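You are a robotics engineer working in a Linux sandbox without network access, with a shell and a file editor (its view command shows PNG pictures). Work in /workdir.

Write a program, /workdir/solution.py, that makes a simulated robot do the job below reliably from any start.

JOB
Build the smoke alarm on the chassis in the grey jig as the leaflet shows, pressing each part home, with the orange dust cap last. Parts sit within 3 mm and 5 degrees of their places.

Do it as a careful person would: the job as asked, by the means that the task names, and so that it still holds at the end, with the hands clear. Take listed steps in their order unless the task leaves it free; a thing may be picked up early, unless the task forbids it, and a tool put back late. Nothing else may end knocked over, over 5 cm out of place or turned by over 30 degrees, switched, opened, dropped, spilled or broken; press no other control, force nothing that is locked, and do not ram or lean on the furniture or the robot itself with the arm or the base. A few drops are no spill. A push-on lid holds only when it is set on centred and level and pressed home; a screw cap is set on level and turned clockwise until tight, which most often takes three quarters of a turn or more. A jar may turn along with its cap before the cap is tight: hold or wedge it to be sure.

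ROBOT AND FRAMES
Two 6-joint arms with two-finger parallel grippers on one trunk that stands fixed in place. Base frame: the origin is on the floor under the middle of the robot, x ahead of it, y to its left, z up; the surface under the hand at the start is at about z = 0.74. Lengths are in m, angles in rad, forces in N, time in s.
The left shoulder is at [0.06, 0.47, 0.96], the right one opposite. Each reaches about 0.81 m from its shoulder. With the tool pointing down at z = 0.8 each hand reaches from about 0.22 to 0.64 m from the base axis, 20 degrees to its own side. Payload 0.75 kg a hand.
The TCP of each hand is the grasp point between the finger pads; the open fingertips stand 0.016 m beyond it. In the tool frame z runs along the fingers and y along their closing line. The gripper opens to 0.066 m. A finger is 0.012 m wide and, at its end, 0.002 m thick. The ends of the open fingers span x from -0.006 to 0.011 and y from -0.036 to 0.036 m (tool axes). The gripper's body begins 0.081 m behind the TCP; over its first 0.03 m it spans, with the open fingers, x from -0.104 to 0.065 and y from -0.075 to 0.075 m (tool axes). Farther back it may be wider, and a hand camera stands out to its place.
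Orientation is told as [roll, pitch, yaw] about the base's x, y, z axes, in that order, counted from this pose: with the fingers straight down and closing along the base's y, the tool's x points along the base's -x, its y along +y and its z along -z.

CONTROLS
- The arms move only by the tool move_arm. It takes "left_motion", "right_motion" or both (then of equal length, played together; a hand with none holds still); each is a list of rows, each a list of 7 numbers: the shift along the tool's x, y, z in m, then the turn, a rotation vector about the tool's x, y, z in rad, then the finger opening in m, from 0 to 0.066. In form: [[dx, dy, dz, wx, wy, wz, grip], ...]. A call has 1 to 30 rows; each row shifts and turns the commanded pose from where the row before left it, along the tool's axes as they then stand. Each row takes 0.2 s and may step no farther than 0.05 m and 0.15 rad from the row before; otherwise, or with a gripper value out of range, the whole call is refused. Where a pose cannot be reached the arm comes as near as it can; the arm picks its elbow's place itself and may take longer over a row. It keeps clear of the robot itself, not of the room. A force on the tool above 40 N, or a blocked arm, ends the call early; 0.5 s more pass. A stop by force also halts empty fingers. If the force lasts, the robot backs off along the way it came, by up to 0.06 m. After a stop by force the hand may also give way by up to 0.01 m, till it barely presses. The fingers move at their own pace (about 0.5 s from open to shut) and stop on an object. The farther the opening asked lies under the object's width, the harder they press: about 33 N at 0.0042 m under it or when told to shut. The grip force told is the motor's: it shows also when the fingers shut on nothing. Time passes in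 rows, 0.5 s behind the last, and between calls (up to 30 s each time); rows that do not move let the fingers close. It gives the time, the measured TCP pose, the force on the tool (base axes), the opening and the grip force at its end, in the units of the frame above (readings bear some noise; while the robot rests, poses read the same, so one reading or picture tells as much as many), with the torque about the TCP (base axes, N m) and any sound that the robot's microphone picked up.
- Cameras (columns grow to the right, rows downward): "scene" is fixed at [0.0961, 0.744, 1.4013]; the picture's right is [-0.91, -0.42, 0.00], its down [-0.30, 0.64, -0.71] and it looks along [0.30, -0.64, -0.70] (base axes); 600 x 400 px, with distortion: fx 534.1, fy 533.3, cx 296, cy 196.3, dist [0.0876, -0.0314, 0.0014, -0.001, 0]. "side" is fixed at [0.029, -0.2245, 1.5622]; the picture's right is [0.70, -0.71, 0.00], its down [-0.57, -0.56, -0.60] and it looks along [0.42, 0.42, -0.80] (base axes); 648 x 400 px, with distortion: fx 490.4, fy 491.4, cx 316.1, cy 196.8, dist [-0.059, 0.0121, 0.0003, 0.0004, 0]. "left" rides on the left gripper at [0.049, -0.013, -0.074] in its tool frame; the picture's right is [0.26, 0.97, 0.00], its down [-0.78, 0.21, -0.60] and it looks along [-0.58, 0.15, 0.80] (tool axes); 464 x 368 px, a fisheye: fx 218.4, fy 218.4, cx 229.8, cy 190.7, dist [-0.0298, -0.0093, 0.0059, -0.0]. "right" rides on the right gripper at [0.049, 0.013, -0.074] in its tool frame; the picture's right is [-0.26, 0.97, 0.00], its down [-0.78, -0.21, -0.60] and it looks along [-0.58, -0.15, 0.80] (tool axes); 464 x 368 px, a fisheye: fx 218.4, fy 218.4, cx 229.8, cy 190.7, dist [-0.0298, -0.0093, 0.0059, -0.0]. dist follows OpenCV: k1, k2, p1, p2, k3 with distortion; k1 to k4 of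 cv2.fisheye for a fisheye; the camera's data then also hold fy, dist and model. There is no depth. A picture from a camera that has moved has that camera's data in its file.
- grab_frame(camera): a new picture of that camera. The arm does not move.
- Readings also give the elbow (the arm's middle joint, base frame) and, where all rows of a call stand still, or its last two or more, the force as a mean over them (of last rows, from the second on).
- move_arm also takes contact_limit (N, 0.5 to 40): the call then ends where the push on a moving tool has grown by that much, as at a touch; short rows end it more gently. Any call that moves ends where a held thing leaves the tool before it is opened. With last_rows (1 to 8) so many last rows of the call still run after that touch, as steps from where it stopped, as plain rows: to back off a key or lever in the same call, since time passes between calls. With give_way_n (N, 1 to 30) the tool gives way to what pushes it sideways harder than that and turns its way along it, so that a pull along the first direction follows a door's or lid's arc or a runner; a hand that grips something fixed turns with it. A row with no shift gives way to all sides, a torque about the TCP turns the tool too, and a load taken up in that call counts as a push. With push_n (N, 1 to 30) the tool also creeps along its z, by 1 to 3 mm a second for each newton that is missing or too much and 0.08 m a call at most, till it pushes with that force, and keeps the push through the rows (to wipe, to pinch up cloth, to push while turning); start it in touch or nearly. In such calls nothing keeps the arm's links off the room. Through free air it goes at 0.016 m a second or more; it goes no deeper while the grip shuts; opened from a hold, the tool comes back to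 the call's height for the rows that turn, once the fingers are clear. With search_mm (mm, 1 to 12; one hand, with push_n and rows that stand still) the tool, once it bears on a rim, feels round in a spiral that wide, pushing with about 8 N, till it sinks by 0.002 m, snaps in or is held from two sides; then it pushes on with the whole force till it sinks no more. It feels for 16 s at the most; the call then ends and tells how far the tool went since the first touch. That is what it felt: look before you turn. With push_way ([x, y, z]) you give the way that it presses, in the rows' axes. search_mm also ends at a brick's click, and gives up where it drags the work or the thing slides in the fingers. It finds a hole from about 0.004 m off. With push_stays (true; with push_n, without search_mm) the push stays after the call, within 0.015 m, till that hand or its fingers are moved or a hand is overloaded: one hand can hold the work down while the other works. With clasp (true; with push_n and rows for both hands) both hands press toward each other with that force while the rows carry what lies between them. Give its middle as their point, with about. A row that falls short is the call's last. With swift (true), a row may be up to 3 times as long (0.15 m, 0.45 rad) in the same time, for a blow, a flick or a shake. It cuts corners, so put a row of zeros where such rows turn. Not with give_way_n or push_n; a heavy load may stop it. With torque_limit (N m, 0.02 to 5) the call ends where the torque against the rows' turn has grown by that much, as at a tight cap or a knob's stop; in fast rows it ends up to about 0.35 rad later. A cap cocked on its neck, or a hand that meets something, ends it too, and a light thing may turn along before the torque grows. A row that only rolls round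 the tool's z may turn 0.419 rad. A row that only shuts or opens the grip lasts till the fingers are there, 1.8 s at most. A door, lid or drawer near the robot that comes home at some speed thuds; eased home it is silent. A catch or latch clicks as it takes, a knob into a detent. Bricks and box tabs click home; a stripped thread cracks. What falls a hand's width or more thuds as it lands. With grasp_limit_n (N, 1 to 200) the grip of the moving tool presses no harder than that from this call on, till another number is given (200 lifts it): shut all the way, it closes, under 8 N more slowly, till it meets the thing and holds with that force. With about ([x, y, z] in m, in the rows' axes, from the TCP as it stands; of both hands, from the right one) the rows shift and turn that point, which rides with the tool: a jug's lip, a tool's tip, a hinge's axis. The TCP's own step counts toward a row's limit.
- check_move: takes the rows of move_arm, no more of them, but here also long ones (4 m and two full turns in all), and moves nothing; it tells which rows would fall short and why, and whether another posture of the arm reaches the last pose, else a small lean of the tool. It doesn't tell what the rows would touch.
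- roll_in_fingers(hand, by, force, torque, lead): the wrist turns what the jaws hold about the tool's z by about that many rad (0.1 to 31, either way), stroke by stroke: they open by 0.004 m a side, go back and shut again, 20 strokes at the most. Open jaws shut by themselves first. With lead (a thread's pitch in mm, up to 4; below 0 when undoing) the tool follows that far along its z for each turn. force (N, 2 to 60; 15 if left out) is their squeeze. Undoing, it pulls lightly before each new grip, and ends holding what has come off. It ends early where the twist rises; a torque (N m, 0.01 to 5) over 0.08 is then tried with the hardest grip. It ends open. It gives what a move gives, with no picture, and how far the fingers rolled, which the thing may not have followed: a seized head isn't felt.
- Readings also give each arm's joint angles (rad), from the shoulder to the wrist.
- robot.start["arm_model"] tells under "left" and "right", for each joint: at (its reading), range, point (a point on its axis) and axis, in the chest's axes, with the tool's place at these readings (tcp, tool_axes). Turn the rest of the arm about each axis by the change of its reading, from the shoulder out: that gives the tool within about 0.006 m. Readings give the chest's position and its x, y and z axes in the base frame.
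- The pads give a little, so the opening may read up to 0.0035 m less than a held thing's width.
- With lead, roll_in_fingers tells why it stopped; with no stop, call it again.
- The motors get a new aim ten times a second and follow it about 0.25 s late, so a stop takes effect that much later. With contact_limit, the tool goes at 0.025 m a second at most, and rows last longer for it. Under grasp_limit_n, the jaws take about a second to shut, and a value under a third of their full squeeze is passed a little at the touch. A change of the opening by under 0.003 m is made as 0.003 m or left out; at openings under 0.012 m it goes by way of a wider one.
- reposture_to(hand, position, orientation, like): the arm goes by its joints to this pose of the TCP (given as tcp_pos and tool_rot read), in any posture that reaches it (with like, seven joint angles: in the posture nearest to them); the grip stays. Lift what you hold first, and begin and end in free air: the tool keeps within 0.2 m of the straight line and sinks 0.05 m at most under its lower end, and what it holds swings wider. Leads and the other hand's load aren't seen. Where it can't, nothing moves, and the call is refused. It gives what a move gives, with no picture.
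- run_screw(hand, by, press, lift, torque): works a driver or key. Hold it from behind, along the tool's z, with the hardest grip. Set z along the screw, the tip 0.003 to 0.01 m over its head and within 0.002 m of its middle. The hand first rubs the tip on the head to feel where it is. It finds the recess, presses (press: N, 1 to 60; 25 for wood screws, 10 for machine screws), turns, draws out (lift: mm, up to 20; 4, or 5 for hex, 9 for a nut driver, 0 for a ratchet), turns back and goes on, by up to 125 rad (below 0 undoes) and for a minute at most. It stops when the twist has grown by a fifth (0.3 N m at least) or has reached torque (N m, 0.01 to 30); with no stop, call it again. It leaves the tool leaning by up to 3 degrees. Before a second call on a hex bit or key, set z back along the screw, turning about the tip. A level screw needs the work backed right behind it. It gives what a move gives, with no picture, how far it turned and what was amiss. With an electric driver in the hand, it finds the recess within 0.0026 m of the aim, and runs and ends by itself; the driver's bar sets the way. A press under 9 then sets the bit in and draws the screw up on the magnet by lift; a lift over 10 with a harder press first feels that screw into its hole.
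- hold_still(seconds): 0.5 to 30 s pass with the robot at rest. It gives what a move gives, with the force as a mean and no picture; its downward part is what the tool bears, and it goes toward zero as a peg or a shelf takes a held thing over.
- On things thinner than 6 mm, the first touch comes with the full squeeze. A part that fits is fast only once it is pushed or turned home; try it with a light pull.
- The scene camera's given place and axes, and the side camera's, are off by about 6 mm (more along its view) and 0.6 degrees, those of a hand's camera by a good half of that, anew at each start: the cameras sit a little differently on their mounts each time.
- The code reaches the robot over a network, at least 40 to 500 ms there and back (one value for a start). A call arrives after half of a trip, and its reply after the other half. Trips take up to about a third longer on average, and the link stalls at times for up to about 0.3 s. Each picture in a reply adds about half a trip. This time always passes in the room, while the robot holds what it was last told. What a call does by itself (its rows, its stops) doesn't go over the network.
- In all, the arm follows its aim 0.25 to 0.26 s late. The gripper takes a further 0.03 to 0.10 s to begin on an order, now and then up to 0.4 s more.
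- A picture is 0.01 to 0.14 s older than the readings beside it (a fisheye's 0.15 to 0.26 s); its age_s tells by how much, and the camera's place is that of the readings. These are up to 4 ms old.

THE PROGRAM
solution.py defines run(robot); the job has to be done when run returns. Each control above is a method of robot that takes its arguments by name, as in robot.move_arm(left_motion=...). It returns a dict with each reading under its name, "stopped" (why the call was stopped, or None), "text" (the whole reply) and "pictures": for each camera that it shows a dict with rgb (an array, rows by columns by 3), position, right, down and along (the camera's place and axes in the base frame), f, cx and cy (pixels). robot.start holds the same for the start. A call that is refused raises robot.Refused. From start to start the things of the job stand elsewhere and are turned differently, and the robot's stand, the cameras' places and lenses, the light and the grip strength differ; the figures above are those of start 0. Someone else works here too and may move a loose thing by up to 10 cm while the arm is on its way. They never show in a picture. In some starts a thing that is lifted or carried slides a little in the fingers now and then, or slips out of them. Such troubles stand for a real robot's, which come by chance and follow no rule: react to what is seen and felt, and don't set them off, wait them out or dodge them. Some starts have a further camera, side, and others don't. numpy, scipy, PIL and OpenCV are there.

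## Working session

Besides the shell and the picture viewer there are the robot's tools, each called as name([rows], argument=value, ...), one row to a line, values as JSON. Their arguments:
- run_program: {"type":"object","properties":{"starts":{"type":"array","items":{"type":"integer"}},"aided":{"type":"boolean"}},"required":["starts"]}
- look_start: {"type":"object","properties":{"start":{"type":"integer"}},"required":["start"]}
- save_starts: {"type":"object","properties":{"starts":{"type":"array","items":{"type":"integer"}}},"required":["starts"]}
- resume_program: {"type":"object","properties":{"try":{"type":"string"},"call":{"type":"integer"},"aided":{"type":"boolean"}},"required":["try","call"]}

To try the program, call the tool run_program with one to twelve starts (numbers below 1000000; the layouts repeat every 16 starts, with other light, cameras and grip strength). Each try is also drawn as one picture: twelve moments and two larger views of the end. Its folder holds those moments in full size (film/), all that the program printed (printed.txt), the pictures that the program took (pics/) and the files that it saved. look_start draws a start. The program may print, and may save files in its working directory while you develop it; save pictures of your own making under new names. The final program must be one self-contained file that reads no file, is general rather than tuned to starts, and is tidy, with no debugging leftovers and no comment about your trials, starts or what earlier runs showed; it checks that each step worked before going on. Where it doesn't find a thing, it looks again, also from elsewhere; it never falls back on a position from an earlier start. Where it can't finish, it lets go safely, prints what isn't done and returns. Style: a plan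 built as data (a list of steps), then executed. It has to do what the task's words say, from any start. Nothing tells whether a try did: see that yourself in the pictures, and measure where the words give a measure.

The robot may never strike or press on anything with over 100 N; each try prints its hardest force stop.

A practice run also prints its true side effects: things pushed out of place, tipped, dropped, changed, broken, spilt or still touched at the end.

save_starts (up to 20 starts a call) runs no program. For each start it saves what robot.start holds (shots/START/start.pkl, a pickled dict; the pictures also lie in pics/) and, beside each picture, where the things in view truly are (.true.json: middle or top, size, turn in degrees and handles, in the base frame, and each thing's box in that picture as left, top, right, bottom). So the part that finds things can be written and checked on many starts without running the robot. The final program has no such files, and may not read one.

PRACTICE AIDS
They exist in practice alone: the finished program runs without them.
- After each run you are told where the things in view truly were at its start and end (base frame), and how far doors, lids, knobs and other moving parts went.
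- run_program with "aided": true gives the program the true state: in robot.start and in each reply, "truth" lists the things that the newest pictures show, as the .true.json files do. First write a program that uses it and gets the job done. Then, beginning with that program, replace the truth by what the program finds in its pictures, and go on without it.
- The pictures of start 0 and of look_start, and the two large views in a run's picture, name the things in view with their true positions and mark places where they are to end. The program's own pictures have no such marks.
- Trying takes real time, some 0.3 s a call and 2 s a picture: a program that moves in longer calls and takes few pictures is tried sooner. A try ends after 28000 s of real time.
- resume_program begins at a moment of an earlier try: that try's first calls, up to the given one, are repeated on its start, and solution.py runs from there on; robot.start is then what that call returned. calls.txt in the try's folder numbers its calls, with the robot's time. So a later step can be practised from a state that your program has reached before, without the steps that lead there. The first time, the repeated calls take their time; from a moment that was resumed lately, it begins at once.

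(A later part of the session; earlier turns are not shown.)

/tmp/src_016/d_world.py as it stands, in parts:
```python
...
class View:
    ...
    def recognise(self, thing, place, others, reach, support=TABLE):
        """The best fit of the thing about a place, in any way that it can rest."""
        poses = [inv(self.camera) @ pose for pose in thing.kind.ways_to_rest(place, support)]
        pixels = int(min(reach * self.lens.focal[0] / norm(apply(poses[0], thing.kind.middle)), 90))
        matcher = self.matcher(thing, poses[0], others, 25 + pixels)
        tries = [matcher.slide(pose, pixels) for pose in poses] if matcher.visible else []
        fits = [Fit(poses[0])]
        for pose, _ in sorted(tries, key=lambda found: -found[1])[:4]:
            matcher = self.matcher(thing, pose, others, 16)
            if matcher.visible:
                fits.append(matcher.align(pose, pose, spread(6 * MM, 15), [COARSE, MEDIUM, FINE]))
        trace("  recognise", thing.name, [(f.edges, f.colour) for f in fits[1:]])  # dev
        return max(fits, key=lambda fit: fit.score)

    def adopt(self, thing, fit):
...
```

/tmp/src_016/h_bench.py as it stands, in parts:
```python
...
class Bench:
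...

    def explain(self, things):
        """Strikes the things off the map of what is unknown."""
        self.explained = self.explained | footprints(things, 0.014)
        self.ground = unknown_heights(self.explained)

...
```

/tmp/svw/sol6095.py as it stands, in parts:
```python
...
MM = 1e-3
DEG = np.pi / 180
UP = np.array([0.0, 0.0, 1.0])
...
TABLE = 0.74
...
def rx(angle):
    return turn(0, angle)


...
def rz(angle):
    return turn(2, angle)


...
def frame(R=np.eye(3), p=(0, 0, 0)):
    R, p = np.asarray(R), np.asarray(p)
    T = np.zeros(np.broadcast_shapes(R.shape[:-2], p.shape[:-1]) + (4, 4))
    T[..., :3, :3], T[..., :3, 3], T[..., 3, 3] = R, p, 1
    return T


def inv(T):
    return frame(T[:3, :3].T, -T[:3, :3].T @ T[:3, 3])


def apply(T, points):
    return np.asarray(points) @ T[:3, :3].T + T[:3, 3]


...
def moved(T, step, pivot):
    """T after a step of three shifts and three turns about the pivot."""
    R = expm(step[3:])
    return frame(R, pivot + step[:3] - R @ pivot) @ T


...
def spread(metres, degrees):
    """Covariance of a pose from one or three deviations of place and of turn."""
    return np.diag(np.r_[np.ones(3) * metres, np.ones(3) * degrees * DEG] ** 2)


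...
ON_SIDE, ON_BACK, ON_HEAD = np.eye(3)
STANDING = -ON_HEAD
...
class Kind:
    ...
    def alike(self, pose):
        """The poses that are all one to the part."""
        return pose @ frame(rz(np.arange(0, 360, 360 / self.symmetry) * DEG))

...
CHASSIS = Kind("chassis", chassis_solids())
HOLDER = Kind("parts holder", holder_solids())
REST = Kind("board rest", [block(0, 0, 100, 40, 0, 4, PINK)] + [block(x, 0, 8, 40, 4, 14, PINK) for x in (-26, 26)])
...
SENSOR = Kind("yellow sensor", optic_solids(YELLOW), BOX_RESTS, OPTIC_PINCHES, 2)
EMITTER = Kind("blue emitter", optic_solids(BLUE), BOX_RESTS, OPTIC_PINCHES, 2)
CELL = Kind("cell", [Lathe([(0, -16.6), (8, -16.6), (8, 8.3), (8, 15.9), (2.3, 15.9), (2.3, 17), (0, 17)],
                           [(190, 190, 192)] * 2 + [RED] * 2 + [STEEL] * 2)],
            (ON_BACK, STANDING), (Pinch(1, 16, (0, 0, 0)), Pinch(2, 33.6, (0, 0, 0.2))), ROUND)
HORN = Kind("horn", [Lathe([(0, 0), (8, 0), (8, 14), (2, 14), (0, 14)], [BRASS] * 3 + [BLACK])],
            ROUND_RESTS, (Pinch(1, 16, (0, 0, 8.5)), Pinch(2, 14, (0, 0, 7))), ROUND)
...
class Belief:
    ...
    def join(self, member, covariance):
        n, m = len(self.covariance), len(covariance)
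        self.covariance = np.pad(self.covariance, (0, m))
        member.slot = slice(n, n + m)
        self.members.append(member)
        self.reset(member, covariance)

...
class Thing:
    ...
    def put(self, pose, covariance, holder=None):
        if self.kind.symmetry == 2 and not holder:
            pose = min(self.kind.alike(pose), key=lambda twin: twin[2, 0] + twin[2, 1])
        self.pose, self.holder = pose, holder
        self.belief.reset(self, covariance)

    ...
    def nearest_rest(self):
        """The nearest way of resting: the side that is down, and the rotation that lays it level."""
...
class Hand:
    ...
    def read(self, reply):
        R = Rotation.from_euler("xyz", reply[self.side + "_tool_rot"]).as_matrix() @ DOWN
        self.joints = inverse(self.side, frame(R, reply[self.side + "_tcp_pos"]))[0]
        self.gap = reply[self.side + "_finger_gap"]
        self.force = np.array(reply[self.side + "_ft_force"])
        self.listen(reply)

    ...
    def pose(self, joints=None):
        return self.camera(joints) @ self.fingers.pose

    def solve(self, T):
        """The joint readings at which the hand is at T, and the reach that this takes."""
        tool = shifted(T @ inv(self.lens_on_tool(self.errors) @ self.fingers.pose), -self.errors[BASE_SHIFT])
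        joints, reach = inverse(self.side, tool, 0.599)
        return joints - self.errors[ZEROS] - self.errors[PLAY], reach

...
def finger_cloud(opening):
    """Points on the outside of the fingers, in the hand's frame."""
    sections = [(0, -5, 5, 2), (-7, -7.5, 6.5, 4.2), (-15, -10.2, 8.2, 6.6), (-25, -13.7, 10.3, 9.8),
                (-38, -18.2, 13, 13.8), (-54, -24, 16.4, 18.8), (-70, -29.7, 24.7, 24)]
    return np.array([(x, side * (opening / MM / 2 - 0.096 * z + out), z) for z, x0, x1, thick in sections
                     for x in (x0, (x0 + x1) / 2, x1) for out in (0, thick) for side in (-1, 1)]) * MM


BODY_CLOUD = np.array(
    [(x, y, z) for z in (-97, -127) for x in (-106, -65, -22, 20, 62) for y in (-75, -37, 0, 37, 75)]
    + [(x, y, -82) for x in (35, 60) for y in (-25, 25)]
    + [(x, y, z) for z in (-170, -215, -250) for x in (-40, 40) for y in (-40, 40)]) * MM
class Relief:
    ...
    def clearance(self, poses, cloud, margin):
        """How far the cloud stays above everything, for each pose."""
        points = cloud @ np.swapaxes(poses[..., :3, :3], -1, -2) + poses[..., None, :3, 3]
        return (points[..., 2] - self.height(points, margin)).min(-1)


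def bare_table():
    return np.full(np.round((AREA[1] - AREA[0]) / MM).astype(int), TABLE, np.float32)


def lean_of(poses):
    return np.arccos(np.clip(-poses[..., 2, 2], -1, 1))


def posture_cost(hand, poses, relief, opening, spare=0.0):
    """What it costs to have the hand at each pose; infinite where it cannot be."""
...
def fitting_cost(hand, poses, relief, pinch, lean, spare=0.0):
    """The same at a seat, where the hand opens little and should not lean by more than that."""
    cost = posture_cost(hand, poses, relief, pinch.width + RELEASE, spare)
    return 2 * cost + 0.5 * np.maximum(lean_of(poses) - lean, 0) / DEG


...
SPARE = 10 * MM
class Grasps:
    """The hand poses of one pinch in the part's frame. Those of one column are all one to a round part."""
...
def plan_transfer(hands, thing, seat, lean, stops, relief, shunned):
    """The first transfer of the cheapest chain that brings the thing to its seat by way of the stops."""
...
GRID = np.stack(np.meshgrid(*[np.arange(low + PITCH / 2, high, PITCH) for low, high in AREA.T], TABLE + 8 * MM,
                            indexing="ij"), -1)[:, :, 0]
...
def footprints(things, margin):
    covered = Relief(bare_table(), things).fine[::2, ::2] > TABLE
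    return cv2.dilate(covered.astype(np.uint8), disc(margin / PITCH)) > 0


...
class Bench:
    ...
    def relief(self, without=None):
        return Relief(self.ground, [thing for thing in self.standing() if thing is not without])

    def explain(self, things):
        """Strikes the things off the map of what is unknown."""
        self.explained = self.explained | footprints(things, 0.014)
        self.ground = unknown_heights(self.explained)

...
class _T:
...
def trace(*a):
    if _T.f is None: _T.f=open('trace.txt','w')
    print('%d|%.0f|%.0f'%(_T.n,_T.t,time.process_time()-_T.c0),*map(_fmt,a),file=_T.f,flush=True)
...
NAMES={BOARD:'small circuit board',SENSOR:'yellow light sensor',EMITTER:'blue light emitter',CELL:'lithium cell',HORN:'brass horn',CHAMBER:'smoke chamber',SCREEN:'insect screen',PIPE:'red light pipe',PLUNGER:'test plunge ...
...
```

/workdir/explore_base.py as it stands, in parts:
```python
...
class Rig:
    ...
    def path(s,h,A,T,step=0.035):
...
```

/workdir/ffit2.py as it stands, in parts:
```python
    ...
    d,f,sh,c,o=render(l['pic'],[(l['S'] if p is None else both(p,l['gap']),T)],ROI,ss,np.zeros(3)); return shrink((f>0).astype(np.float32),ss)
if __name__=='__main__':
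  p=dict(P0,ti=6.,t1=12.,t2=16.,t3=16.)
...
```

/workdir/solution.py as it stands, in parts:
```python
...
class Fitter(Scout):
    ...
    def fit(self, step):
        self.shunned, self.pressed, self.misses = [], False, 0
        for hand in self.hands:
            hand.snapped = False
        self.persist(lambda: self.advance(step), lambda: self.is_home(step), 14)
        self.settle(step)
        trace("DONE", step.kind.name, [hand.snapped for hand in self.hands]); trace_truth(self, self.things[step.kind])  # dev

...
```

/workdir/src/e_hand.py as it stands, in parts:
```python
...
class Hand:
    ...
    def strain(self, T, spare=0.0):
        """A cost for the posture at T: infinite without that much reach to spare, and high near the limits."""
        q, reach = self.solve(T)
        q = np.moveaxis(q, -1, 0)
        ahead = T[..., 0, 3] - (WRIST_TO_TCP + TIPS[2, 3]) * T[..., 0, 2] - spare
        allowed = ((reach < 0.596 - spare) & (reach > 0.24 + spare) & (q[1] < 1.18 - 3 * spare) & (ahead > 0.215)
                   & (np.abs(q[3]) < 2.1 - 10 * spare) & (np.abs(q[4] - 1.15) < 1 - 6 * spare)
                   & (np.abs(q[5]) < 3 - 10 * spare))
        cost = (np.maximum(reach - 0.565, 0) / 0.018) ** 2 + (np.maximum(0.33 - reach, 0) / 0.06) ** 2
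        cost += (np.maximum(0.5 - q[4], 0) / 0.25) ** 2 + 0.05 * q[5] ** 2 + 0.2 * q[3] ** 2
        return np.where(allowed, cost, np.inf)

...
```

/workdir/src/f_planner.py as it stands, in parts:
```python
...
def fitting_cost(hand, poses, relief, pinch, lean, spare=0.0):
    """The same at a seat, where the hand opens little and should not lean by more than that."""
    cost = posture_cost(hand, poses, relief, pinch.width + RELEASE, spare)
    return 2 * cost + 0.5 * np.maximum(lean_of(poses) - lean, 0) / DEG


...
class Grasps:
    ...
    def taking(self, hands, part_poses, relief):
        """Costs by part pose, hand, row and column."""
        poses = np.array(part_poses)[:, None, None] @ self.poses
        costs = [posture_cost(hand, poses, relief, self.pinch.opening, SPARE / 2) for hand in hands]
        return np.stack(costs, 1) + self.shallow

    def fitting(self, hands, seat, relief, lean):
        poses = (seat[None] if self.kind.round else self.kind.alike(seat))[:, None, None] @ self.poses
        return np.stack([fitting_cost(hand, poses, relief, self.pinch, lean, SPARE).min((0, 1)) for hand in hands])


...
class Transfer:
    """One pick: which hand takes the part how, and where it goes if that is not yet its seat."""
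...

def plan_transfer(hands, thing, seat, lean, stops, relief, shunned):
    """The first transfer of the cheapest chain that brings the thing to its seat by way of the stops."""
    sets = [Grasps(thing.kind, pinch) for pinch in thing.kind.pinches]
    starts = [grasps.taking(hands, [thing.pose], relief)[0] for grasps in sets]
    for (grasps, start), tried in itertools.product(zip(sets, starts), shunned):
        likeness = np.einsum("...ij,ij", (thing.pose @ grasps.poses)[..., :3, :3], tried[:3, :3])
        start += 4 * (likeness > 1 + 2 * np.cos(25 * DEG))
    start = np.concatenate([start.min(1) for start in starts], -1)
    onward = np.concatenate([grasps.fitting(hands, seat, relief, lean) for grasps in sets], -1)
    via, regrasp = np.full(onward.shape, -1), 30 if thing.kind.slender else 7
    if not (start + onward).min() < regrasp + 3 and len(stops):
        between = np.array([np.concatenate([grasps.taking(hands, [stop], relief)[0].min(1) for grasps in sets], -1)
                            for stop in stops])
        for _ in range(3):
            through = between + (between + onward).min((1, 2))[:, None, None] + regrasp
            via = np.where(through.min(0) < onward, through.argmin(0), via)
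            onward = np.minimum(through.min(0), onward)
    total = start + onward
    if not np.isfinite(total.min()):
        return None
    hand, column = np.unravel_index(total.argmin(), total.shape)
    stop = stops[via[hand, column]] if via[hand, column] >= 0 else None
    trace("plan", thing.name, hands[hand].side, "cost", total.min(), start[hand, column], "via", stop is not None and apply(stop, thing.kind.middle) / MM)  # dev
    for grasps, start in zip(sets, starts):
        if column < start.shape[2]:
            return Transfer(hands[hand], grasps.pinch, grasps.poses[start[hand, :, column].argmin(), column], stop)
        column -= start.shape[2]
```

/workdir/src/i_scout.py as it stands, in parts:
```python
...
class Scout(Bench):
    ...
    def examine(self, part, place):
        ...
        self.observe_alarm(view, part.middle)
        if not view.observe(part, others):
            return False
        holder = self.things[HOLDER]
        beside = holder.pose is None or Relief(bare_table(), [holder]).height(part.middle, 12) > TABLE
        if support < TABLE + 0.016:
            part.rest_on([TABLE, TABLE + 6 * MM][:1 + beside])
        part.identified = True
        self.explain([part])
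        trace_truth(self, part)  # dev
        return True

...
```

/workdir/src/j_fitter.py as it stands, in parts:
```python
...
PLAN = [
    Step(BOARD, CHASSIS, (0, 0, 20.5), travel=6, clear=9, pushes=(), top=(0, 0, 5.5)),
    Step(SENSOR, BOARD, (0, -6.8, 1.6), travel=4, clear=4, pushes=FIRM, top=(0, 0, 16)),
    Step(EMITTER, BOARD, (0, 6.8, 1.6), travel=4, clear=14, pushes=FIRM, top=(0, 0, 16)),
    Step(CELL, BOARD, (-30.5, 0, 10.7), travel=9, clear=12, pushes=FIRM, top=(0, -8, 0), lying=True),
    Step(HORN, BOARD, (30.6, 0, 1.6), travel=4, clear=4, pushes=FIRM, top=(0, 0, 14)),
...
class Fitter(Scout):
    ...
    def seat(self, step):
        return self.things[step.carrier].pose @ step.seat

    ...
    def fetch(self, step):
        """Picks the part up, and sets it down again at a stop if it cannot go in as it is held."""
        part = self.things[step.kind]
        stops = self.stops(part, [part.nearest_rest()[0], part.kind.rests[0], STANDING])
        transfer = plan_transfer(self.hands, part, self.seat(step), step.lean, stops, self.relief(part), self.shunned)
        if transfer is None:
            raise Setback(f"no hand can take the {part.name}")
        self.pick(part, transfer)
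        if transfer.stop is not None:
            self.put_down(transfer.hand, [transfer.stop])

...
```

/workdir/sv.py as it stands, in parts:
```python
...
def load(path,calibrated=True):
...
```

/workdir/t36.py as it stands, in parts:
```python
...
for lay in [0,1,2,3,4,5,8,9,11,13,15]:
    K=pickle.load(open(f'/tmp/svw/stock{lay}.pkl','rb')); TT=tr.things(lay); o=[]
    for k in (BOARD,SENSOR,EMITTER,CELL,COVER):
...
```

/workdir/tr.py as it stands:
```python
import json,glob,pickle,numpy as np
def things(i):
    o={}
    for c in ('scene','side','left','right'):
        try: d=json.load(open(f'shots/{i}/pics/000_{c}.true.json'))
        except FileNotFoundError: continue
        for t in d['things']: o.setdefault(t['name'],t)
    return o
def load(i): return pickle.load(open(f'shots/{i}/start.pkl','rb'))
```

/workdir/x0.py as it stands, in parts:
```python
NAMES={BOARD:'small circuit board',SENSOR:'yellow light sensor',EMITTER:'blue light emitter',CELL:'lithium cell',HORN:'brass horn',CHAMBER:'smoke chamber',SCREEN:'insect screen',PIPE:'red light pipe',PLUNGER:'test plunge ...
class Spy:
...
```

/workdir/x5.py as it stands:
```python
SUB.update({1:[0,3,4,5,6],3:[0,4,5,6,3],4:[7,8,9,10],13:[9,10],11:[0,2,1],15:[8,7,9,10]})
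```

```bash
cd /workdir; python - <<'E'
p='src/j_fitter.py'; s=open(p).read()
s=s.replace("""        stops = self.stops(part, [part.nearest_rest()[0], part.kind.rests[0], STANDING])
""","""        down = part.nearest_rest()[0]
        stops = self.stops(part, [down, part.kind.rests[0], ON_BACK if down is ON_HEAD else STANDING])
""")
open(p,'w').write(s)
p='src/i_scout.py'; s=open(p).read()
s=s.replace("""        self.explain([part])
        trace_truth""","""        self.explain([part])
        self.open_table = self.open_table | footprints([part], 0.014)
        trace_truth""")
open(p,'w').write(s)
E
cat > t35.py <<'E'
"planner over layouts with true poses"
from sv import *
import time,tr,glob
def truth_job(lay):
    f=f'/tmp/svw/stock{lay}.pkl'; K=pickle.load(open(f if os.path.exists(f) else '/tmp/svw/stock1.pkl','rb'))
    job,views,ex,D=load(K['path'],False); TT=tr.things(lay)
    TT.setdefault('alarm chassis',dict(centre=[.47,.09,.758],yaw=-90,tilt=0))
    for k,th in job.things.items():
        t=TT[NAMES[k]]; c=np.array(t['centre']); R=rz(t['yaw']*DEG)
        if k in(SENSOR,EMITTER): R=R@rx(np.pi/2); R=R@rz(np.pi/2) if abs(c[2]-.746)<5e-4 else R
        if k is CELL: R=R@rx(-np.pi/2)
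        if k is HORN and t['tilt']>80: R=R@rx(np.pi/2)
        P=frame(R,c-R@k.middle)
        if k in(CHASSIS,HOLDER,REST): P=frame(R,[c[0],c[1],TABLE])
        th.put(P,spread(.001,1))
    if os.path.exists(f): job.ground,job.open_table=K['ground'],K['open']
    else: job.ground=bare_table(); job.open_table=GRID[...,0]>0.2
    return job
if __name__=='__main__':
  lays=[int(a) for a in sys.argv[1].split(',')]
  for a in sys.argv[2:]: exec(a)
  for lay in lays:
    job=truth_job(lay); o=[]; t0=time.time()
    for step in PLAN:
        part=job.things[step.kind]; job.open_table=job.open_table|footprints([part],.014)
        s=part.name.split()[-1][:4]
        for n in range(5):
            down=part.nearest_rest()[0]
            stops=job.stops(part,[down,part.kind.rests[0],STANDING])
            rel=job.relief(part); T=plan_transfer(job.hands,part,job.seat(step),step.lean,stops,rel,[])
            if T is None: s+=' NONE(%d)'%len(stops); break
            P=part.pose@T.grasp; c=posture_cost(T.hand,P[None],rel,T.pinch.opening)[0]
            s+=' %s%d/%.0f'%(T.hand.side[0],T.pinch.axis,lean_of(P)/DEG)+('!%.0f'%c if c>9 else '')
            if T.stop is None:
                Ps=step.kind.alike(job.seat(step))@T.grasp; c=fitting_cost(T.hand,Ps,rel,T.pinch,step.lean)
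                s+='>%.0f'%(lean_of(Ps[c.argmin()])/DEG)+('!%.0f'%c.min() if c.min()>9 else ''); break
            part.put(T.stop,spread(.001,1))
        part.put(job.seat(step),spread(.001,1)); part.fitted=True; o.append(s)
    print(lay,'|'.join(o),'%.0fs'%(time.time()-t0),flush=True)
E
python t35.py 0,1,2,3,4,5,6,7 > o1.txt & python t35.py 8,9,10,11,12,13,14,15 > o2.txt; wait; cat o1.txt o2.txt
```

```text
0 boar l1/15>15|sens NONE(288)|emit l2/30 r0/38 l0/8>8|cell l1/0>0|horn l1/8>8|cham l1/0>0|scre l1/30>30|pipe l1/23>23|plun l1/0>0|cove l1/0>0|cap l1/0>0 8s
1 boar l1/0>0|sens r0/15 l0/38 l0/0>0|emit l1/8 l1/38 l0/0>0|cell r1/21 l1/0>0|horn l1/8>8|cham l1/15>15|scre l1/30>30|pipe l1/23>23|plun l1/0>0|cove l1/0>0|cap l1/0>0 15s
2 boar r1/23>23|sens NONE(288)|emit r0/52 r0/23>23|cell r1/21!65>21|horn r1/15>15|cham r1/15>15|scre r1/15>15|pipe r1/8>8|plun r1/15>15|cove l1/15>15|cap l1/15>15 8s
3 boar l1/15>15|sens l0/23 l0/38 l1/0>0|emit r0/0 r0/38 l0/8>8|cell r2/0 l1/0>0|horn l1/23>23|cham l1/23>23|scre l1/8>8|pipe l1/15>15|plun r1/30 l1/0>0|cove l1/0>0|cap l1/0>0 8s
4 boar r1/23>23|sens r0/0 r0/38 r0/15>15|emit r0/45>45!18|cell r1/23>23|horn l1/23 r1/8>8|cham l1/15 r1/15>15|scre r1/15>15|pipe r1/8>8|plun l1/30>30|cove l1/38>38|cap r1/23>23 5s
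5 boar l1/0>0|sens l2/0 l0/38 l1/0>0|emit l0/30 l0/38 l0/0>0|cell l1/0>0|horn l1/8>8|cham l1/15>15|scre r1/38>38|pipe l1/23>23|plun l1/15>15|cove l1/0>0|cap l1/0>0 8s
6 boar l1/15>15|sens r0/0 l0/38 l1/0>0|emit l0/30 l0/52 l0/0>0|cell l1/17>7|horn l1/8>8|cham r1/8 l1/0>0|scre r1/38>38|pipe l1/15>15|plun r1/38>38|cove l1/0>0|cap l1/0>0 11s
7 boar l1/15>15|sens r0/23 l0/38 l1/0>0|emit l2/0 l0/52 l0/0>0|cell l1/15>0|horn l1/15>15|cham l1/23>23|scre l1/0>0|pipe l1/15>15|plun l1/30>30|cove l1/0>0|cap l1/0>0 9s
8 boar r1/23>23|sens r0/0 r0/38 r0/15>15|emit r0/0 r0/52>38!12|cell r1/8>17|horn r1/0 r1/38 r1/8>8|cham r1/15>15|scre r1/23>23|pipe r1/8>8|plun r1/15>15|cove l1/15 l1/38>38|cap r1/23>23 16s
9 boar r1/23>23|sens r0/0 r0/52 r0/15>15|emit r2/0 r0/52>38!12|cell r1/27!64 r1/23>23|horn r1/8>8|cham r1/15>15|scre r1/15>15|pipe r1/8>8|plun r1/23>23|cove l1/8 r1/15>15|cap l1/38>38 12s
10 boar l1/15>15|sens r0/0 r0/38 l0/23>23|emit r0/52 l0/23>23|cell r1/23 l1/15>15|horn l1/30>30|cham l1/15>15|scre l1/15>15|pipe r1/23>23|plun r1/30>30|cove l1/15>15|cap l1/15>15 8s
11 boar l1/0>0|sens l0/38 l1/0>0|emit l2/0 l0/52 l0/0>0|cell l1/0>0|horn l1/15>15|cham l1/30>30|scre r1/38>38|pipe l1/23>23|plun l1/0>0|cove l1/0>0|cap l1/0>0 8s
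12 boar l1/0>0|sens l2/0 l0/52 l0/0>0|emit l2/0 l0/38 l0/8>8|cell l1/0>0|horn l1/15>15|cham l1/0>0|scre r1/15 l1/0>0|pipe l1/15>15|plun l1/0>0|cove l1/0>0|cap l1/0>0 11s
13 boar l1/15>15|sens l0/45>45!16|emit l2/0 l0/38 l0/8>8|cell l1/0>0|horn l1/30>30|cham r1/30 l1/0>0|scre l1/8>8|pipe l1/15>15|plun l1/0>0|cove l1/0>0|cap l1/0>0 8s
14 boar l1/15>15|sens l0/0 l0/52>38!11|emit l0/0 l0/52>38!12|cell r1/0 l1/15>15|horn r1/23>23|cham r1/30>30|scre l1/15>15|pipe r1/23>23|plun r1/30>30|cove l1/15>15|cap l1/15>15 13s
15 boar l1/0>0|sens r0/15 r0/52 l1/0>0|emit r0/15 r0/52 l0/0>0|cell l1/17>7|horn l1/8>8|cham l1/23>23|scre l1/0>0|pipe r1/23>23|plun l1/0>0|cove l1/0>0|cap l1/0>0 7s
```

```bash
cd /workdir; cat > t36.py <<'E'
from t35 import *
for lay,kind in [(0,SENSOR),(2,SENSOR),(2,CELL),(9,CELL)]:
    job=truth_job(lay); part=job.things[kind]; rel=job.relief(part); print('LAY',lay,part.name,part.middle)
    rows=[]
    for pinch in kind.pinches:
        G=Grasps(kind,pinch); P=(part.pose@G.poses).reshape(-1,4,4); P=P[lean_of(P)<62*DEG]
        for h in job.hands:
            if not len(P): continue
            q,reach=h.solve(P); f=finger_cloud(pinch.opening); body=rel.clearance(P,BODY_CLOUD,22); fc=rel.clearance(P,f,1); c=posture_cost(h,P,rel,pinch.opening,SPARE/2)
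            for i in range(len(P)):
                if reach[i]<0.5985 and fc[i]>-.0015: rows.append((round(c[i],1),h.side,pinch.axis,round(lean_of(P[i])/DEG),'reach %.3f'%reach[i],q[i].round(2),'body %.0f fing %.1f'%(body[i]/MM,fc[i]/MM),'xz %.2f'%P[i,2,0]))
    rows.sort(key=lambda r:(r[0],r[3]))
    for r in rows[:9]: print(*r)
E
python t36.py
```

```text
LAY 0 yellow sensor [0.617 0.016 0.744]
inf left 0 38 reach 0.589 [-0.72  1.21  0.67  0.17  0.62 -0.28] body 4 fing -0.2 xz -0.61
inf left 0 38 reach 0.587 [-0.72  1.19  0.69  0.18  0.61 -0.28] body 6 fing 1.8 xz -0.61
inf left 0 38 reach 0.584 [-0.71  1.18  0.73  0.16  0.58  2.88] body -9 fing -0.2 xz 0.61
inf left 0 38 reach 0.583 [-0.71  1.17  0.75  0.16  0.58  2.88] body -12 fing 1.8 xz 0.61
inf left 0 45 reach 0.569 [-0.72  1.13  0.9   0.36  0.35 -0.46] body -8 fing -0.5 xz -0.71
inf left 0 45 reach 0.567 [-0.73  1.12  0.91  0.36  0.35 -0.47] body -7 fing 1.3 xz -0.71
inf left 0 45 reach 0.565 [-0.71  1.12  0.93  0.33  0.32  2.71] body -27 fing -0.5 xz 0.71
inf left 0 45 reach 0.563 [-0.71  1.11  0.95  0.34  0.32  2.7 ] body -31 fing 1.3 xz 0.71
inf right 2 45 reach 0.598 [ 0.64  1.32  0.51  0.48  0.61 -0.67] body 5 fing 1.3 xz -0.71
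LAY 2 yellow sensor [0.601 0.069 0.744]
inf left 0 38 reach 0.596 [-0.81  1.27  0.55  0.66  1.06 -1.3 ] body 8 fing -0.2 xz -0.61
inf left 0 38 reach 0.595 [-0.81  1.26  0.57  0.66  1.06 -1.31] body 10 fing 1.8 xz -0.61
inf left 0 38 reach 0.596 [-0.81  1.27  0.55  0.64  1.04  1.85] body -14 fing -0.2 xz 0.61
inf left 0 38 reach 0.595 [-0.81  1.26  0.57  0.64  1.04  1.85] body -12 fing 1.8 xz 0.61
inf left 0 45 reach 0.587 [-0.84  1.23  0.69  0.86  0.98 -1.49] body -5 fing -0.5 xz -0.71
inf left 0 45 reach 0.586 [-0.85  1.22  0.71  0.86  0.98 -1.5 ] body -3 fing 1.3 xz -0.71
inf left 0 45 reach 0.587 [-0.84  1.23  0.69  0.84  0.96  1.66] body -32 fing -0.5 xz 0.71
inf left 0 45 reach 0.586 [-0.85  1.22  0.71  0.84  0.96  1.65] body -31 fing 1.3 xz 0.71
inf left 0 52 reach 0.581 [-0.87  1.23  0.77  1.06  0.96 -1.68] body -18 fing -0.7 xz -0.79
LAY 2 cell [ 0.585 -0.072  0.748]
inf left 2 52 reach 0.595 [-0.88  1.32  0.57  0.71  0.46 -0.89] body -18 fing 2.5 xz -0.79
inf left 2 52 reach 0.593 [-0.88  1.3   0.61  0.74  0.45 -0.91] body -17 fing 4.0 xz -0.79
inf left 2 52 reach 0.595 [-0.88  1.32  0.57  0.66  0.45  2.31] body -48 fing 2.5 xz 0.79
inf left 2 52 reach 0.593 [-0.88  1.3   0.61  0.68  0.44  2.28] body -46 fing 4.0 xz 0.79
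inf left 2 60 reach 0.584 [-0.89  1.29  0.73  1.28  0.34 -1.46] body -31 fing 2.4 xz -0.87
inf left 2 60 reach 0.582 [-0.89  1.27  0.76  1.32  0.34 -1.5 ] body -30 fing 3.7 xz -0.87
inf left 2 60 reach 0.584 [-0.89  1.29  0.73  1.23  0.32  1.73] body -66 fing 2.4 xz 0.87
inf left 2 60 reach 0.582 [-0.89  1.27  0.76  1.27  0.32  1.69] body -64 fing 3.7 xz 0.87
LAY 9 cell [ 0.685 -0.217  0.748]
inf right 2 52 reach 0.596 [ 0.15  1.32  0.56  0.99  1.09 -1.61] body 9 fing 2.5 xz -0.79
inf right 2 52 reach 0.595 [ 0.14  1.31  0.58  0.99  1.09 -1.61] body 10 fing 4.0 xz -0.79
inf right 2 52 reach 0.598 [0.14 1.35 0.51 0.97 1.11 1.55] body -17 fing 4.0 xz 0.79
inf right 2 60 reach 0.594 [ 0.12  1.35  0.6   1.16  1.1  -1.74] body -4 fing 2.4 xz -0.87
inf right 2 60 reach 0.593 [ 0.12  1.34  0.61  1.16  1.1  -1.75] body -3 fing 3.7 xz -0.87
inf right 2 60 reach 0.598 [0.11 1.39 0.53 1.14 1.11 1.43] body -37 fing 2.4 xz 0.87
inf right 2 60 reach 0.597 [0.11 1.38 0.54 1.14 1.11 1.42] body -35 fing 3.7 xz 0.87
```

```bash
cd /workdir; python - <<'E'
from tr import *
s=load(0)
for j in s['arm_model']['left']['joints'] if 'joints' in s['arm_model']['left'] else s['arm_model']['left']: print(j)
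E
grep -h "REPLY" runs/01[0-9]*/trace.txt | grep -v "heard" | cut -d' ' -f2- | cut -c1-150 | sed 's/[0-9.]\+/N/g' | sort | uniq -c | sort -rn | head
python - <<'E'
import pickle,glob,numpy as np
Q=[]
for f in glob.glob('/workdir/runs/*/moves.pkl'):
    for m in pickle.load(open(f,'rb')):
        if 'after' in m and len(m['after'])==6: Q.append(m['after'])
Q=np.array(Q); print(len(Q),Q.min(0).round(2),Q.max(0).round(2))
E
```

```text
at
range
point
axis
slides
tcp
tool_axes
     51 REPLY stops so far: N, the hardest at N N [left joints allow a turn about the tool's z of stops so far]
     30 REPLY stopped in row N (left hand): the force on the tool passed its limit at N N (the readings are from after the stop); the commanded pose is now t
     12 REPLY left hand out of reach, approached as far as the arm can: row N (row N: the arm would meet the robot's body; short by N m and N rad)
      4 REPLY stops so far: N, the hardest at N N / stopped in row N (left hand): the force on the tool passed its limit at N N (the readings are from after
      2 REPLY stops so far: N, the hardest at N N / stopped in row N (left hand): the force on the tool passed its limit at N N (the readings are from afte
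      1 REPLY right hand out of reach, approached as far as the arm can: row N (row N: the arm would meet the robot's body; short by N m and N rad) [ri
      1 REPLY right hand out of reach, approached as far as the arm can: row N (row N: joint N at its end (N is at the shoulder); short by N m and N
2514 [-1.29 -0.25  0.5  -1.08  0.32 -2.9 ] [1.27 1.21 2.29 1.84 1.97 2.91]
```

```bash
cd /workdir; python - <<'E'
from tr import *
s=load(0)
for k in ('left','right'): print(s['arm_model'][k]['range'], s['arm_model'][k]['at'])
E
grep -h "at its end" runs/01[0-9]*/trace.txt | cut -c1-400; grep -l "at its end" runs/01[0-9]*/trace.txt; grep -h "robot's body" runs/01[0-9]*/trace.txt | cut -c1-260 | head -5;  grep -l "robot's body" runs/01[0-9]*/trace.txt
```

```text
[[-3.05433, 3.05433], [-1.81514, 1.22173], [0.0, 0.0], [0.03491, 3.10669], [-3.05433, 3.05433], [-1.8326, 2.19911], [-3.05433, 3.05433]] [0.59952, 0.23981, 0.0, 1.51791, 0.0, 1.40621, 0.59533]
[[-3.05433, 3.05433], [-1.81514, 1.22173], [0.0, 0.0], [0.03491, 3.10669], [-3.05433, 3.05433], [-1.8326, 2.19911], [-3.05433, 3.05433]] [0.93113, 0.40527, 0.0, 1.18141, 0.0007, 1.57551, 0.92555]
47|223|23 REPLY right hand out of reach, approached as far as the arm can: row 24 (row 24: joint 2 at its end (1 is at the shoulder); short by 0.008 m and 0.122 rad) [right hand out of reach, approached as far as the arm can right joints allow a turn about the tool's z of]
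runs/010_start8/trace.txt
41|194|21 REPLY right hand out of reach, approached as far as the arm can: row 9 (row 9: the arm would meet the robot's body; short by 0.004 m and 0.07 rad) [right hand out of reach, approached as far as the arm can right joints allow a turn about the tool's z
156|1101|171 REPLY left hand out of reach, approached as far as the arm can: row 14 (row 14: the arm would meet the robot's body; short by 0.001 m and 0.052 rad)
157|1110|172 REPLY left hand out of reach, approached as far as the arm can: row 7 (row 7: the arm would meet the robot's body; short by 0.002 m and 0.122 rad)
157|1114|172 REPLY left hand out of reach, approached as far as the arm can: row 2 (row 2: the arm would meet the robot's body; short by 0.003 m and 0.035 rad)
157|1118|172 REPLY left hand out of reach, approached as far as the arm can: row 1 (row 1: the arm would meet the robot's body; short by 0.013 m and 0.017 rad)
runs/010_start8/trace.txt
runs/016_start27/trace.txt
```

```bash
cd /workdir; cat > t36.py <<'E'
from t35 import *
ims=[]
for lay in (0,2,9):
    job=truth_job(lay); r=job.relief().fine; im=cv2.applyColorMap(np.clip((r-TABLE)/0.1*255,0,255).astype(np.uint8),cv2.COLORMAP_TURBO)
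    ims.append(cv2.resize(im[50:750,200:1200][::-1,::-1],None,fx=.6,fy=.6))
cv2.imwrite('v/a.png',np.vstack(ims))
E
python t36.py
```

```text
(no output)
```

View /workdir/v/a.png

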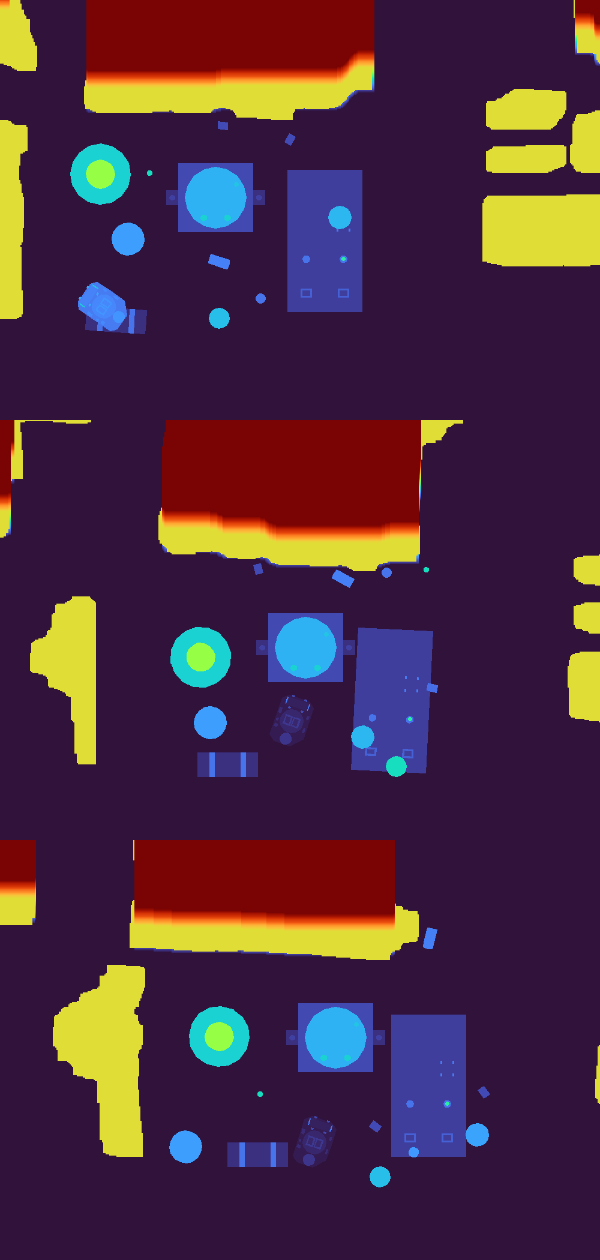

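```bash
cd /workdir; python - <<'E'
from tr import *
import cv2
for i in (0,2,9):
    T=things(i)
    for n,t in T.items():
        if 'leaf' in n or 'stand' in n or 'card' in n: print(i,t)
print(list(T))
ims=[cv2.imread(f'shots/{i}/pics/000_scene.png') for i in (2,9)]
cv2.imwrite('v/a.png',np.vstack([cv2.resize(im,None,fx=1.6,fy=1.6,interpolation=cv2.INTER_CUBIC) for im in ims]))
E
```

```text
0 {'name': 'alarm leaflet', 'centre': [0.771, 0.139, 0.873], 'size': [0.42, 0.193, 0.265], 'yaw': -89.0, 'tilt': 0, 'foot_top_z': [0.74, 1.005], 'box': [-21, -12, 204, 232]}
2 {'name': 'alarm leaflet', 'centre': [0.732, 0.021, 0.873], 'size': [0.42, 0.193, 0.265], 'yaw': -93.0, 'tilt': 0, 'foot_top_z': [0.74, 1.005], 'box': [302, 216, 615, 407]}
['insect screen', 'test plunger', 'red light pipe', 'small circuit board', 'blue light emitter', 'yellow light sensor', 'lithium cell', 'brass horn', 'smoke chamber', 'alarm cover', 'orange dust cap', 'pink parts holder', 'pink board rest', 'alarm chassis', 'main circuit board', 'dark board rest']
```

View /workdir/v/a.png

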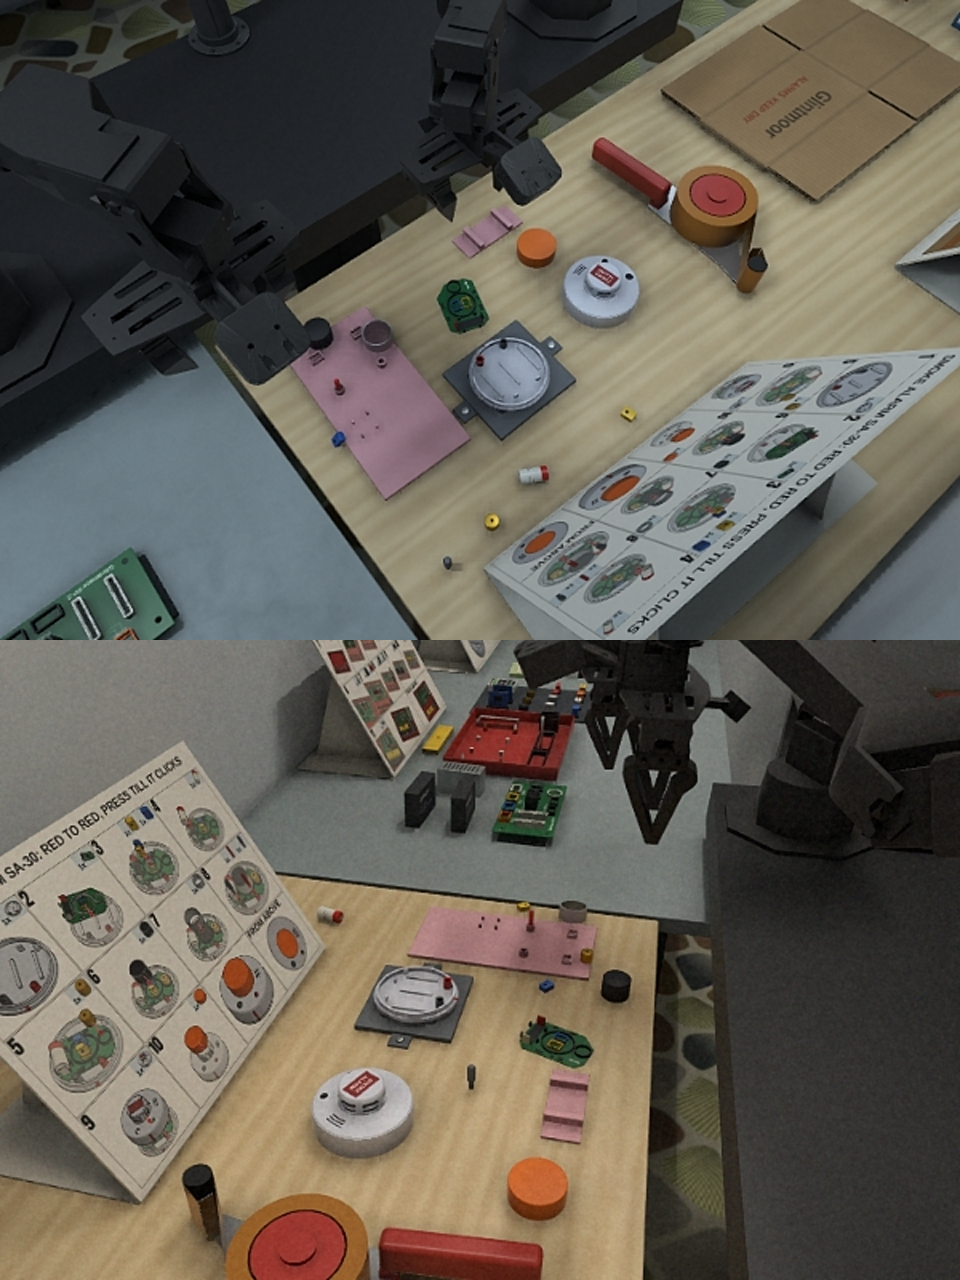

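```bash
cd /workdir; python - <<'E'
p='src/f_planner.py'; s=open(p).read()
old=s[s.index("def plan_transfer"):]
new='''def plan_transfer(hands, thing, seat, lean, stops, relief, shunned):
    """The first transfer of the cheapest chain that brings the thing to its seat by way of the stops.

    A small part may also be taken askew, as it turns square between the pads.
    """
    sets = [Grasps(thing.kind, pinch) for pinch in thing.kind.pinches]
    twists = np.array([0, -12, 12, -24, 24] if thing.kind.radius < 0.02 else [0])
    skewed = np.array([moved(thing.pose, np.r_[0, 0, 0, twist * DEG * UP], thing.middle) for twist in twists])
    starts = [grasps.taking(hands, skewed, relief) + 0.2 * np.abs(twists).reshape(-1, 1, 1, 1) for grasps in sets]
    for (grasps, start), tried in itertools.product(zip(sets, starts), shunned):
        likeness = np.einsum("...ij,ij", (thing.pose @ grasps.poses)[..., :3, :3], tried[:3, :3])
        start += 4 * (likeness > 1 + 2 * np.cos(25 * DEG))
    start = np.concatenate([start.min((0, 2)) for start in starts], -1)
    onward = np.concatenate([grasps.fitting(hands, seat, relief, lean) for grasps in sets], -1)
    via, regrasp = np.full(onward.shape, -1), 30 if thing.kind.slender else 7
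    if not (start + onward).min() < regrasp + 3 and len(stops):
        between = np.array([np.concatenate([grasps.taking(hands, [stop], relief).min((0, 2)) for grasps in sets], -1)
                            for stop in stops])
        for _ in range(3):
            through = between + (between + onward).min((1, 2))[:, None, None] + regrasp
            via = np.where(through.min(0) < onward, through.argmin(0), via)
            onward = np.minimum(through.min(0), onward)
    total = start + onward
    if not np.isfinite(total.min()):
        return None
    hand, column = np.unravel_index(total.argmin(), total.shape)
    stop = stops[via[hand, column]] if via[hand, column] >= 0 else None
    trace("plan", thing.name, hands[hand].side, "cost", total.min(), start[hand, column], "via", stop is not None and apply(stop, thing.kind.middle) / MM)  # dev
    for grasps, start in zip(sets, starts):
        if column < start.shape[3]:
            twist, row = np.unravel_index(start[:, hand, :, column].argmin(), start.shape[::2])
            _T.twist = twists[twist]  # dev
            return Transfer(hands[hand], grasps.pinch, inv(thing.pose) @ skewed[twist] @ grasps.poses[row, column], stop)
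        column -= start.shape[3]
'''
s=s.replace(old,new)
s=s.replace("return 2 * cost + 0.5 * np.maximum(lean_of(poses) - lean, 0) / DEG","return 2 * cost + 0.8 * np.maximum(lean_of(poses) - lean, 0) / DEG")
open(p,'w').write(s)
p='src/e_hand.py'; s=open(p).read()
s=s.replace("(q[1] < 1.18 - 3 * spare)","(q[1] < 1.205 - 3 * spare)")
s=s.replace("""        cost += (np.maximum(0.5 - q[4], 0) / 0.25) ** 2 + 0.05 * q[5] ** 2 + 0.2 * q[3] ** 2
""","""        cost += (np.maximum(q[1] - 1.1, 0) / 0.04) ** 2 + (np.maximum(0.5 - q[4], 0) / 0.25) ** 2
        cost += 0.05 * q[5] ** 2 + 0.2 * q[3] ** 2
""")
open(p,'w').write(s)
p='src/h_bench.py'; s=open(p).read()
s=s.replace('''    def explain(self, things):
        """Strikes the things off the map of what is unknown."""
        self.explained = self.explained | footprints(things, 0.014)''','''    def explain(self, things, margin=0.014):
        """Strikes the things and their shadows off the map of what is unknown."""
        self.explained = self.explained | footprints(things, margin)''')
open(p,'w').write(s)
p='src/i_scout.py'; s=open(p).read()
s=s.replace("self.explain([part])\n","self.explain([part], 0.024)\n")
open(p,'w').write(s)
p='t35.py'; s=open(p).read()
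s=s.replace("job.open_table=job.open_table|footprints([part],.014)","job.open_table=job.open_table|footprints([part],.014); job.explain([part],.024)")
s=s.replace("    return job\n","    job.explained=(job.ground[::2,::2]<TABLE+.001)&(GRID[...,0]>0.2)\n    return job\n")
s=s.replace("""+('!%.0f'%c if c>9 else '')\n""","""+('!%.0f'%c if c>9 else '')+('t%d'%S._T.twist if S._T.twist else '')\n""")
s=s.replace("P=part.pose@T.grasp; c=","P=part.pose@T.grasp; T.grasp=inv(moved(part.pose,np.r_[0,0,0,S._T.twist*DEG*UP],part.middle))@P; c=")
open(p,'w').write(s)
E
python t35.py 0,1,2,3,4,5,6,7 > o1.txt & python t35.py 8,9,10,11,12,13,14,15 > o2.txt; wait; cat o1.txt o2.txt
```

```text
0 boar l1/15>15|sens l0/38t-12 l0/38 l1/0>0|emit l2/30 l0/38 l0/8>8|cell l1/0>0|horn l1/8>8|cham l1/0>0|scre l1/30>30|pipe l1/23>23|plun l1/0>0|cove l1/0>0|cap l1/0>0 12s
1 boar l1/0>0|sens r0/15 l0/38 l0/0>0|emit r1/38t12 l0/0>0|cell r1/21 l1/0>0|horn l1/8>8|cham l1/15>15|scre l1/30>30|pipe l1/23>23|plun l1/0>0|cove l1/0>0|cap l1/0>0 13s
2 boar r1/23>23|sens l0/30t-24 r0/38 r1/15>15|emit r0/52 r0/23>23|cell r1/21>21|horn r1/15>15|cham r1/15>15|scre r1/15>15|pipe r1/8>8|plun r1/15>15|cove l1/15>15|cap l1/15>15 9s
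3 boar l1/15>15|sens l0/23 l0/38 l0/0>0|emit r0/0 r0/38 l0/8>8|cell l1/21t12>15|horn l1/23>23|cham l1/23>23|scre l1/8>8|pipe l1/15>15|plun r1/30 l1/0>0|cove l1/0>0|cap l1/0>0 12s
4 boar r1/23>23|sens r0/0 r0/38 r0/15>15|emit r2/0 r0/38 r0/23>23|cell r1/23>23|horn l1/23 r1/8>8|cham l1/15 r1/15>15|scre r1/15>15|pipe r1/8>8|plun l1/30>30|cove l1/38>38|cap r1/23>23 8s
5 boar l1/0>0|sens l2/0 l0/38 l1/0>0|emit l0/30t12 l0/38 l0/0>0|cell l1/0>0|horn l1/8>8|cham l1/15>15|scre r1/38>38|pipe l1/23>23|plun l1/15>15|cove l1/0>0|cap l1/0>0 6s
6 boar l1/15>15|sens r0/0 l0/38 l1/0>0|emit l0/30 l0/52 l0/0>0|cell l1/17>7|horn l1/8>8|cham r1/8 l1/0>0|scre r1/38>38|pipe l1/15>15|plun r1/38>38|cove l1/0>0|cap l1/0>0 6s
7 boar l1/15>15|sens r0/23 l0/38 l1/0>0|emit l2/0 l0/52 l0/0>0|cell l1/15>0|horn l1/15>15|cham l1/23>23|scre l1/0>0|pipe l1/15>15|plun l1/38>38|cove l1/0>0|cap l1/0>0 10s
8 boar r1/23>23|sens r0/0 r0/38 r0/15>15|emit r0/0 r0/38 r0/15>15|cell r1/8>17|horn r1/0 r1/38 r1/8>8|cham r1/15>15|scre r1/23>23|pipe r1/8>8|plun r1/15>15|cove l1/15 l1/38>38|cap r1/23>23 20s
9 boar r1/23>23|sens r0/52t24 r0/15>15|emit r0/0 r0/38 r0/15>15|cell r1/27 r1/23>23|horn r1/8>8|cham r1/15>15|scre r1/15>15|pipe r1/8>8|plun r1/23>23|cove l1/8 r1/15>15|cap l1/38>38 13s
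10 boar l1/15>15|sens r0/0 r0/38 l0/23>23|emit r0/52 l0/23>23|cell r1/23 l1/15>15|horn l1/30>30|cham l1/15>15|scre l1/15>15|pipe r1/23>23|plun r1/30>30|cove l1/15>15|cap l1/15>15 9s
11 boar l1/0>0|sens l0/38 l1/0>0|emit l0/52t24 l0/0>0|cell l1/0>0|horn l1/15>15|cham l1/30>30|scre r1/38>38|pipe l1/23>23|plun l1/0>0|cove l1/0>0|cap l1/0>0 7s
12 boar l1/0>0|sens l2/0 l0/52 l0/0>0|emit l2/0 l0/38 l0/8>8|cell l1/0>0|horn l1/15>15|cham l1/0>0|scre r1/15 l1/0>0|pipe l1/15>15|plun l1/0>0|cove l1/0>0|cap l1/0>0 11s
13 boar l1/15>15|sens l0/38t12 l1/0>0|emit l2/0 l0/38 l0/8>8|cell l1/0>0|horn r1/0 l1/8>8|cham r1/30 l1/0>0|scre l1/8>8|pipe l1/15>15|plun l1/0>0|cove l1/0>0|cap l1/0>0 6s
14 boar l1/15>15|sens r0/0 r0/52 l0/23>23|emit l0/38t-12 l0/23>23|cell l1/21t-24>15|horn r1/23>23|cham r1/15 l1/15>15|scre l1/15>15|pipe r1/23>23|plun r1/30>30|cove l1/15>15|cap l1/15>15 6s
15 boar l1/0>0|sens r0/15 r0/52 l1/0>0|emit r0/15 r0/52 l0/0>0|cell l1/17>7|horn l1/8>8|cham l1/23>23|scre l1/0>0|pipe r1/23>23|plun l1/0>0|cove l1/0>0|cap l1/0>0 11s
```

```bash
cd /workdir; python - <<'E'
p='src/f_planner.py'; s=open(p).read()
s=s.replace("+ 0.2 * np.abs(twists).reshape(-1, 1, 1, 1) for","+ (twists.reshape(-1, 1, 1, 1) / 8) ** 2 for")
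open(p,'w').write(s)
p='src/d_world.py'; s=open(p).read()
s=s.replace("""        \"\"\"The best fit of the thing about a place, in any way that it can rest.\"\"\"""","""        \"\"\"The best fit of the thing about a place, in any way that it can rest; upside down is less likely.\"\"\"""")
s=s.replace("        return max(fits, key=lambda fit: fit.score)\n","        return max(fits, key=lambda fit: fit.score * (0.88 if self.up @ fit.pose[:3, 2] < -0.7 else 1))\n")
open(p,'w').write(s)
E
python build.py x0.py x5.py; python -m pyflakes solution.py 2>/dev/null | head; python -c "import solution"; cat tq.sh tg.sh
```

```text
#!/bin/bash
# tq.sh run_start from to [pattern] [width]
awk -F'|' -v a=$2 -v b=$3 '$1>=a&&$1<=b' runs/$1/trace.txt | grep -E "${4:-plan|gripped|in hand|fitting cost|OFFSET|DESCEND|press|tip at|TRUTH|DONE|SETBACK|REPLY|RIVAL|search}" | sed 's/^\([0-9]*\)|[0-9]*|[0-9]*/\1/' | cut -c1-${5:-130}
#!/bin/bash
# tg.sh run_start pattern [width]
grep -E "$2" runs/$1/trace.txt | cut -c1-${3:-170}
```

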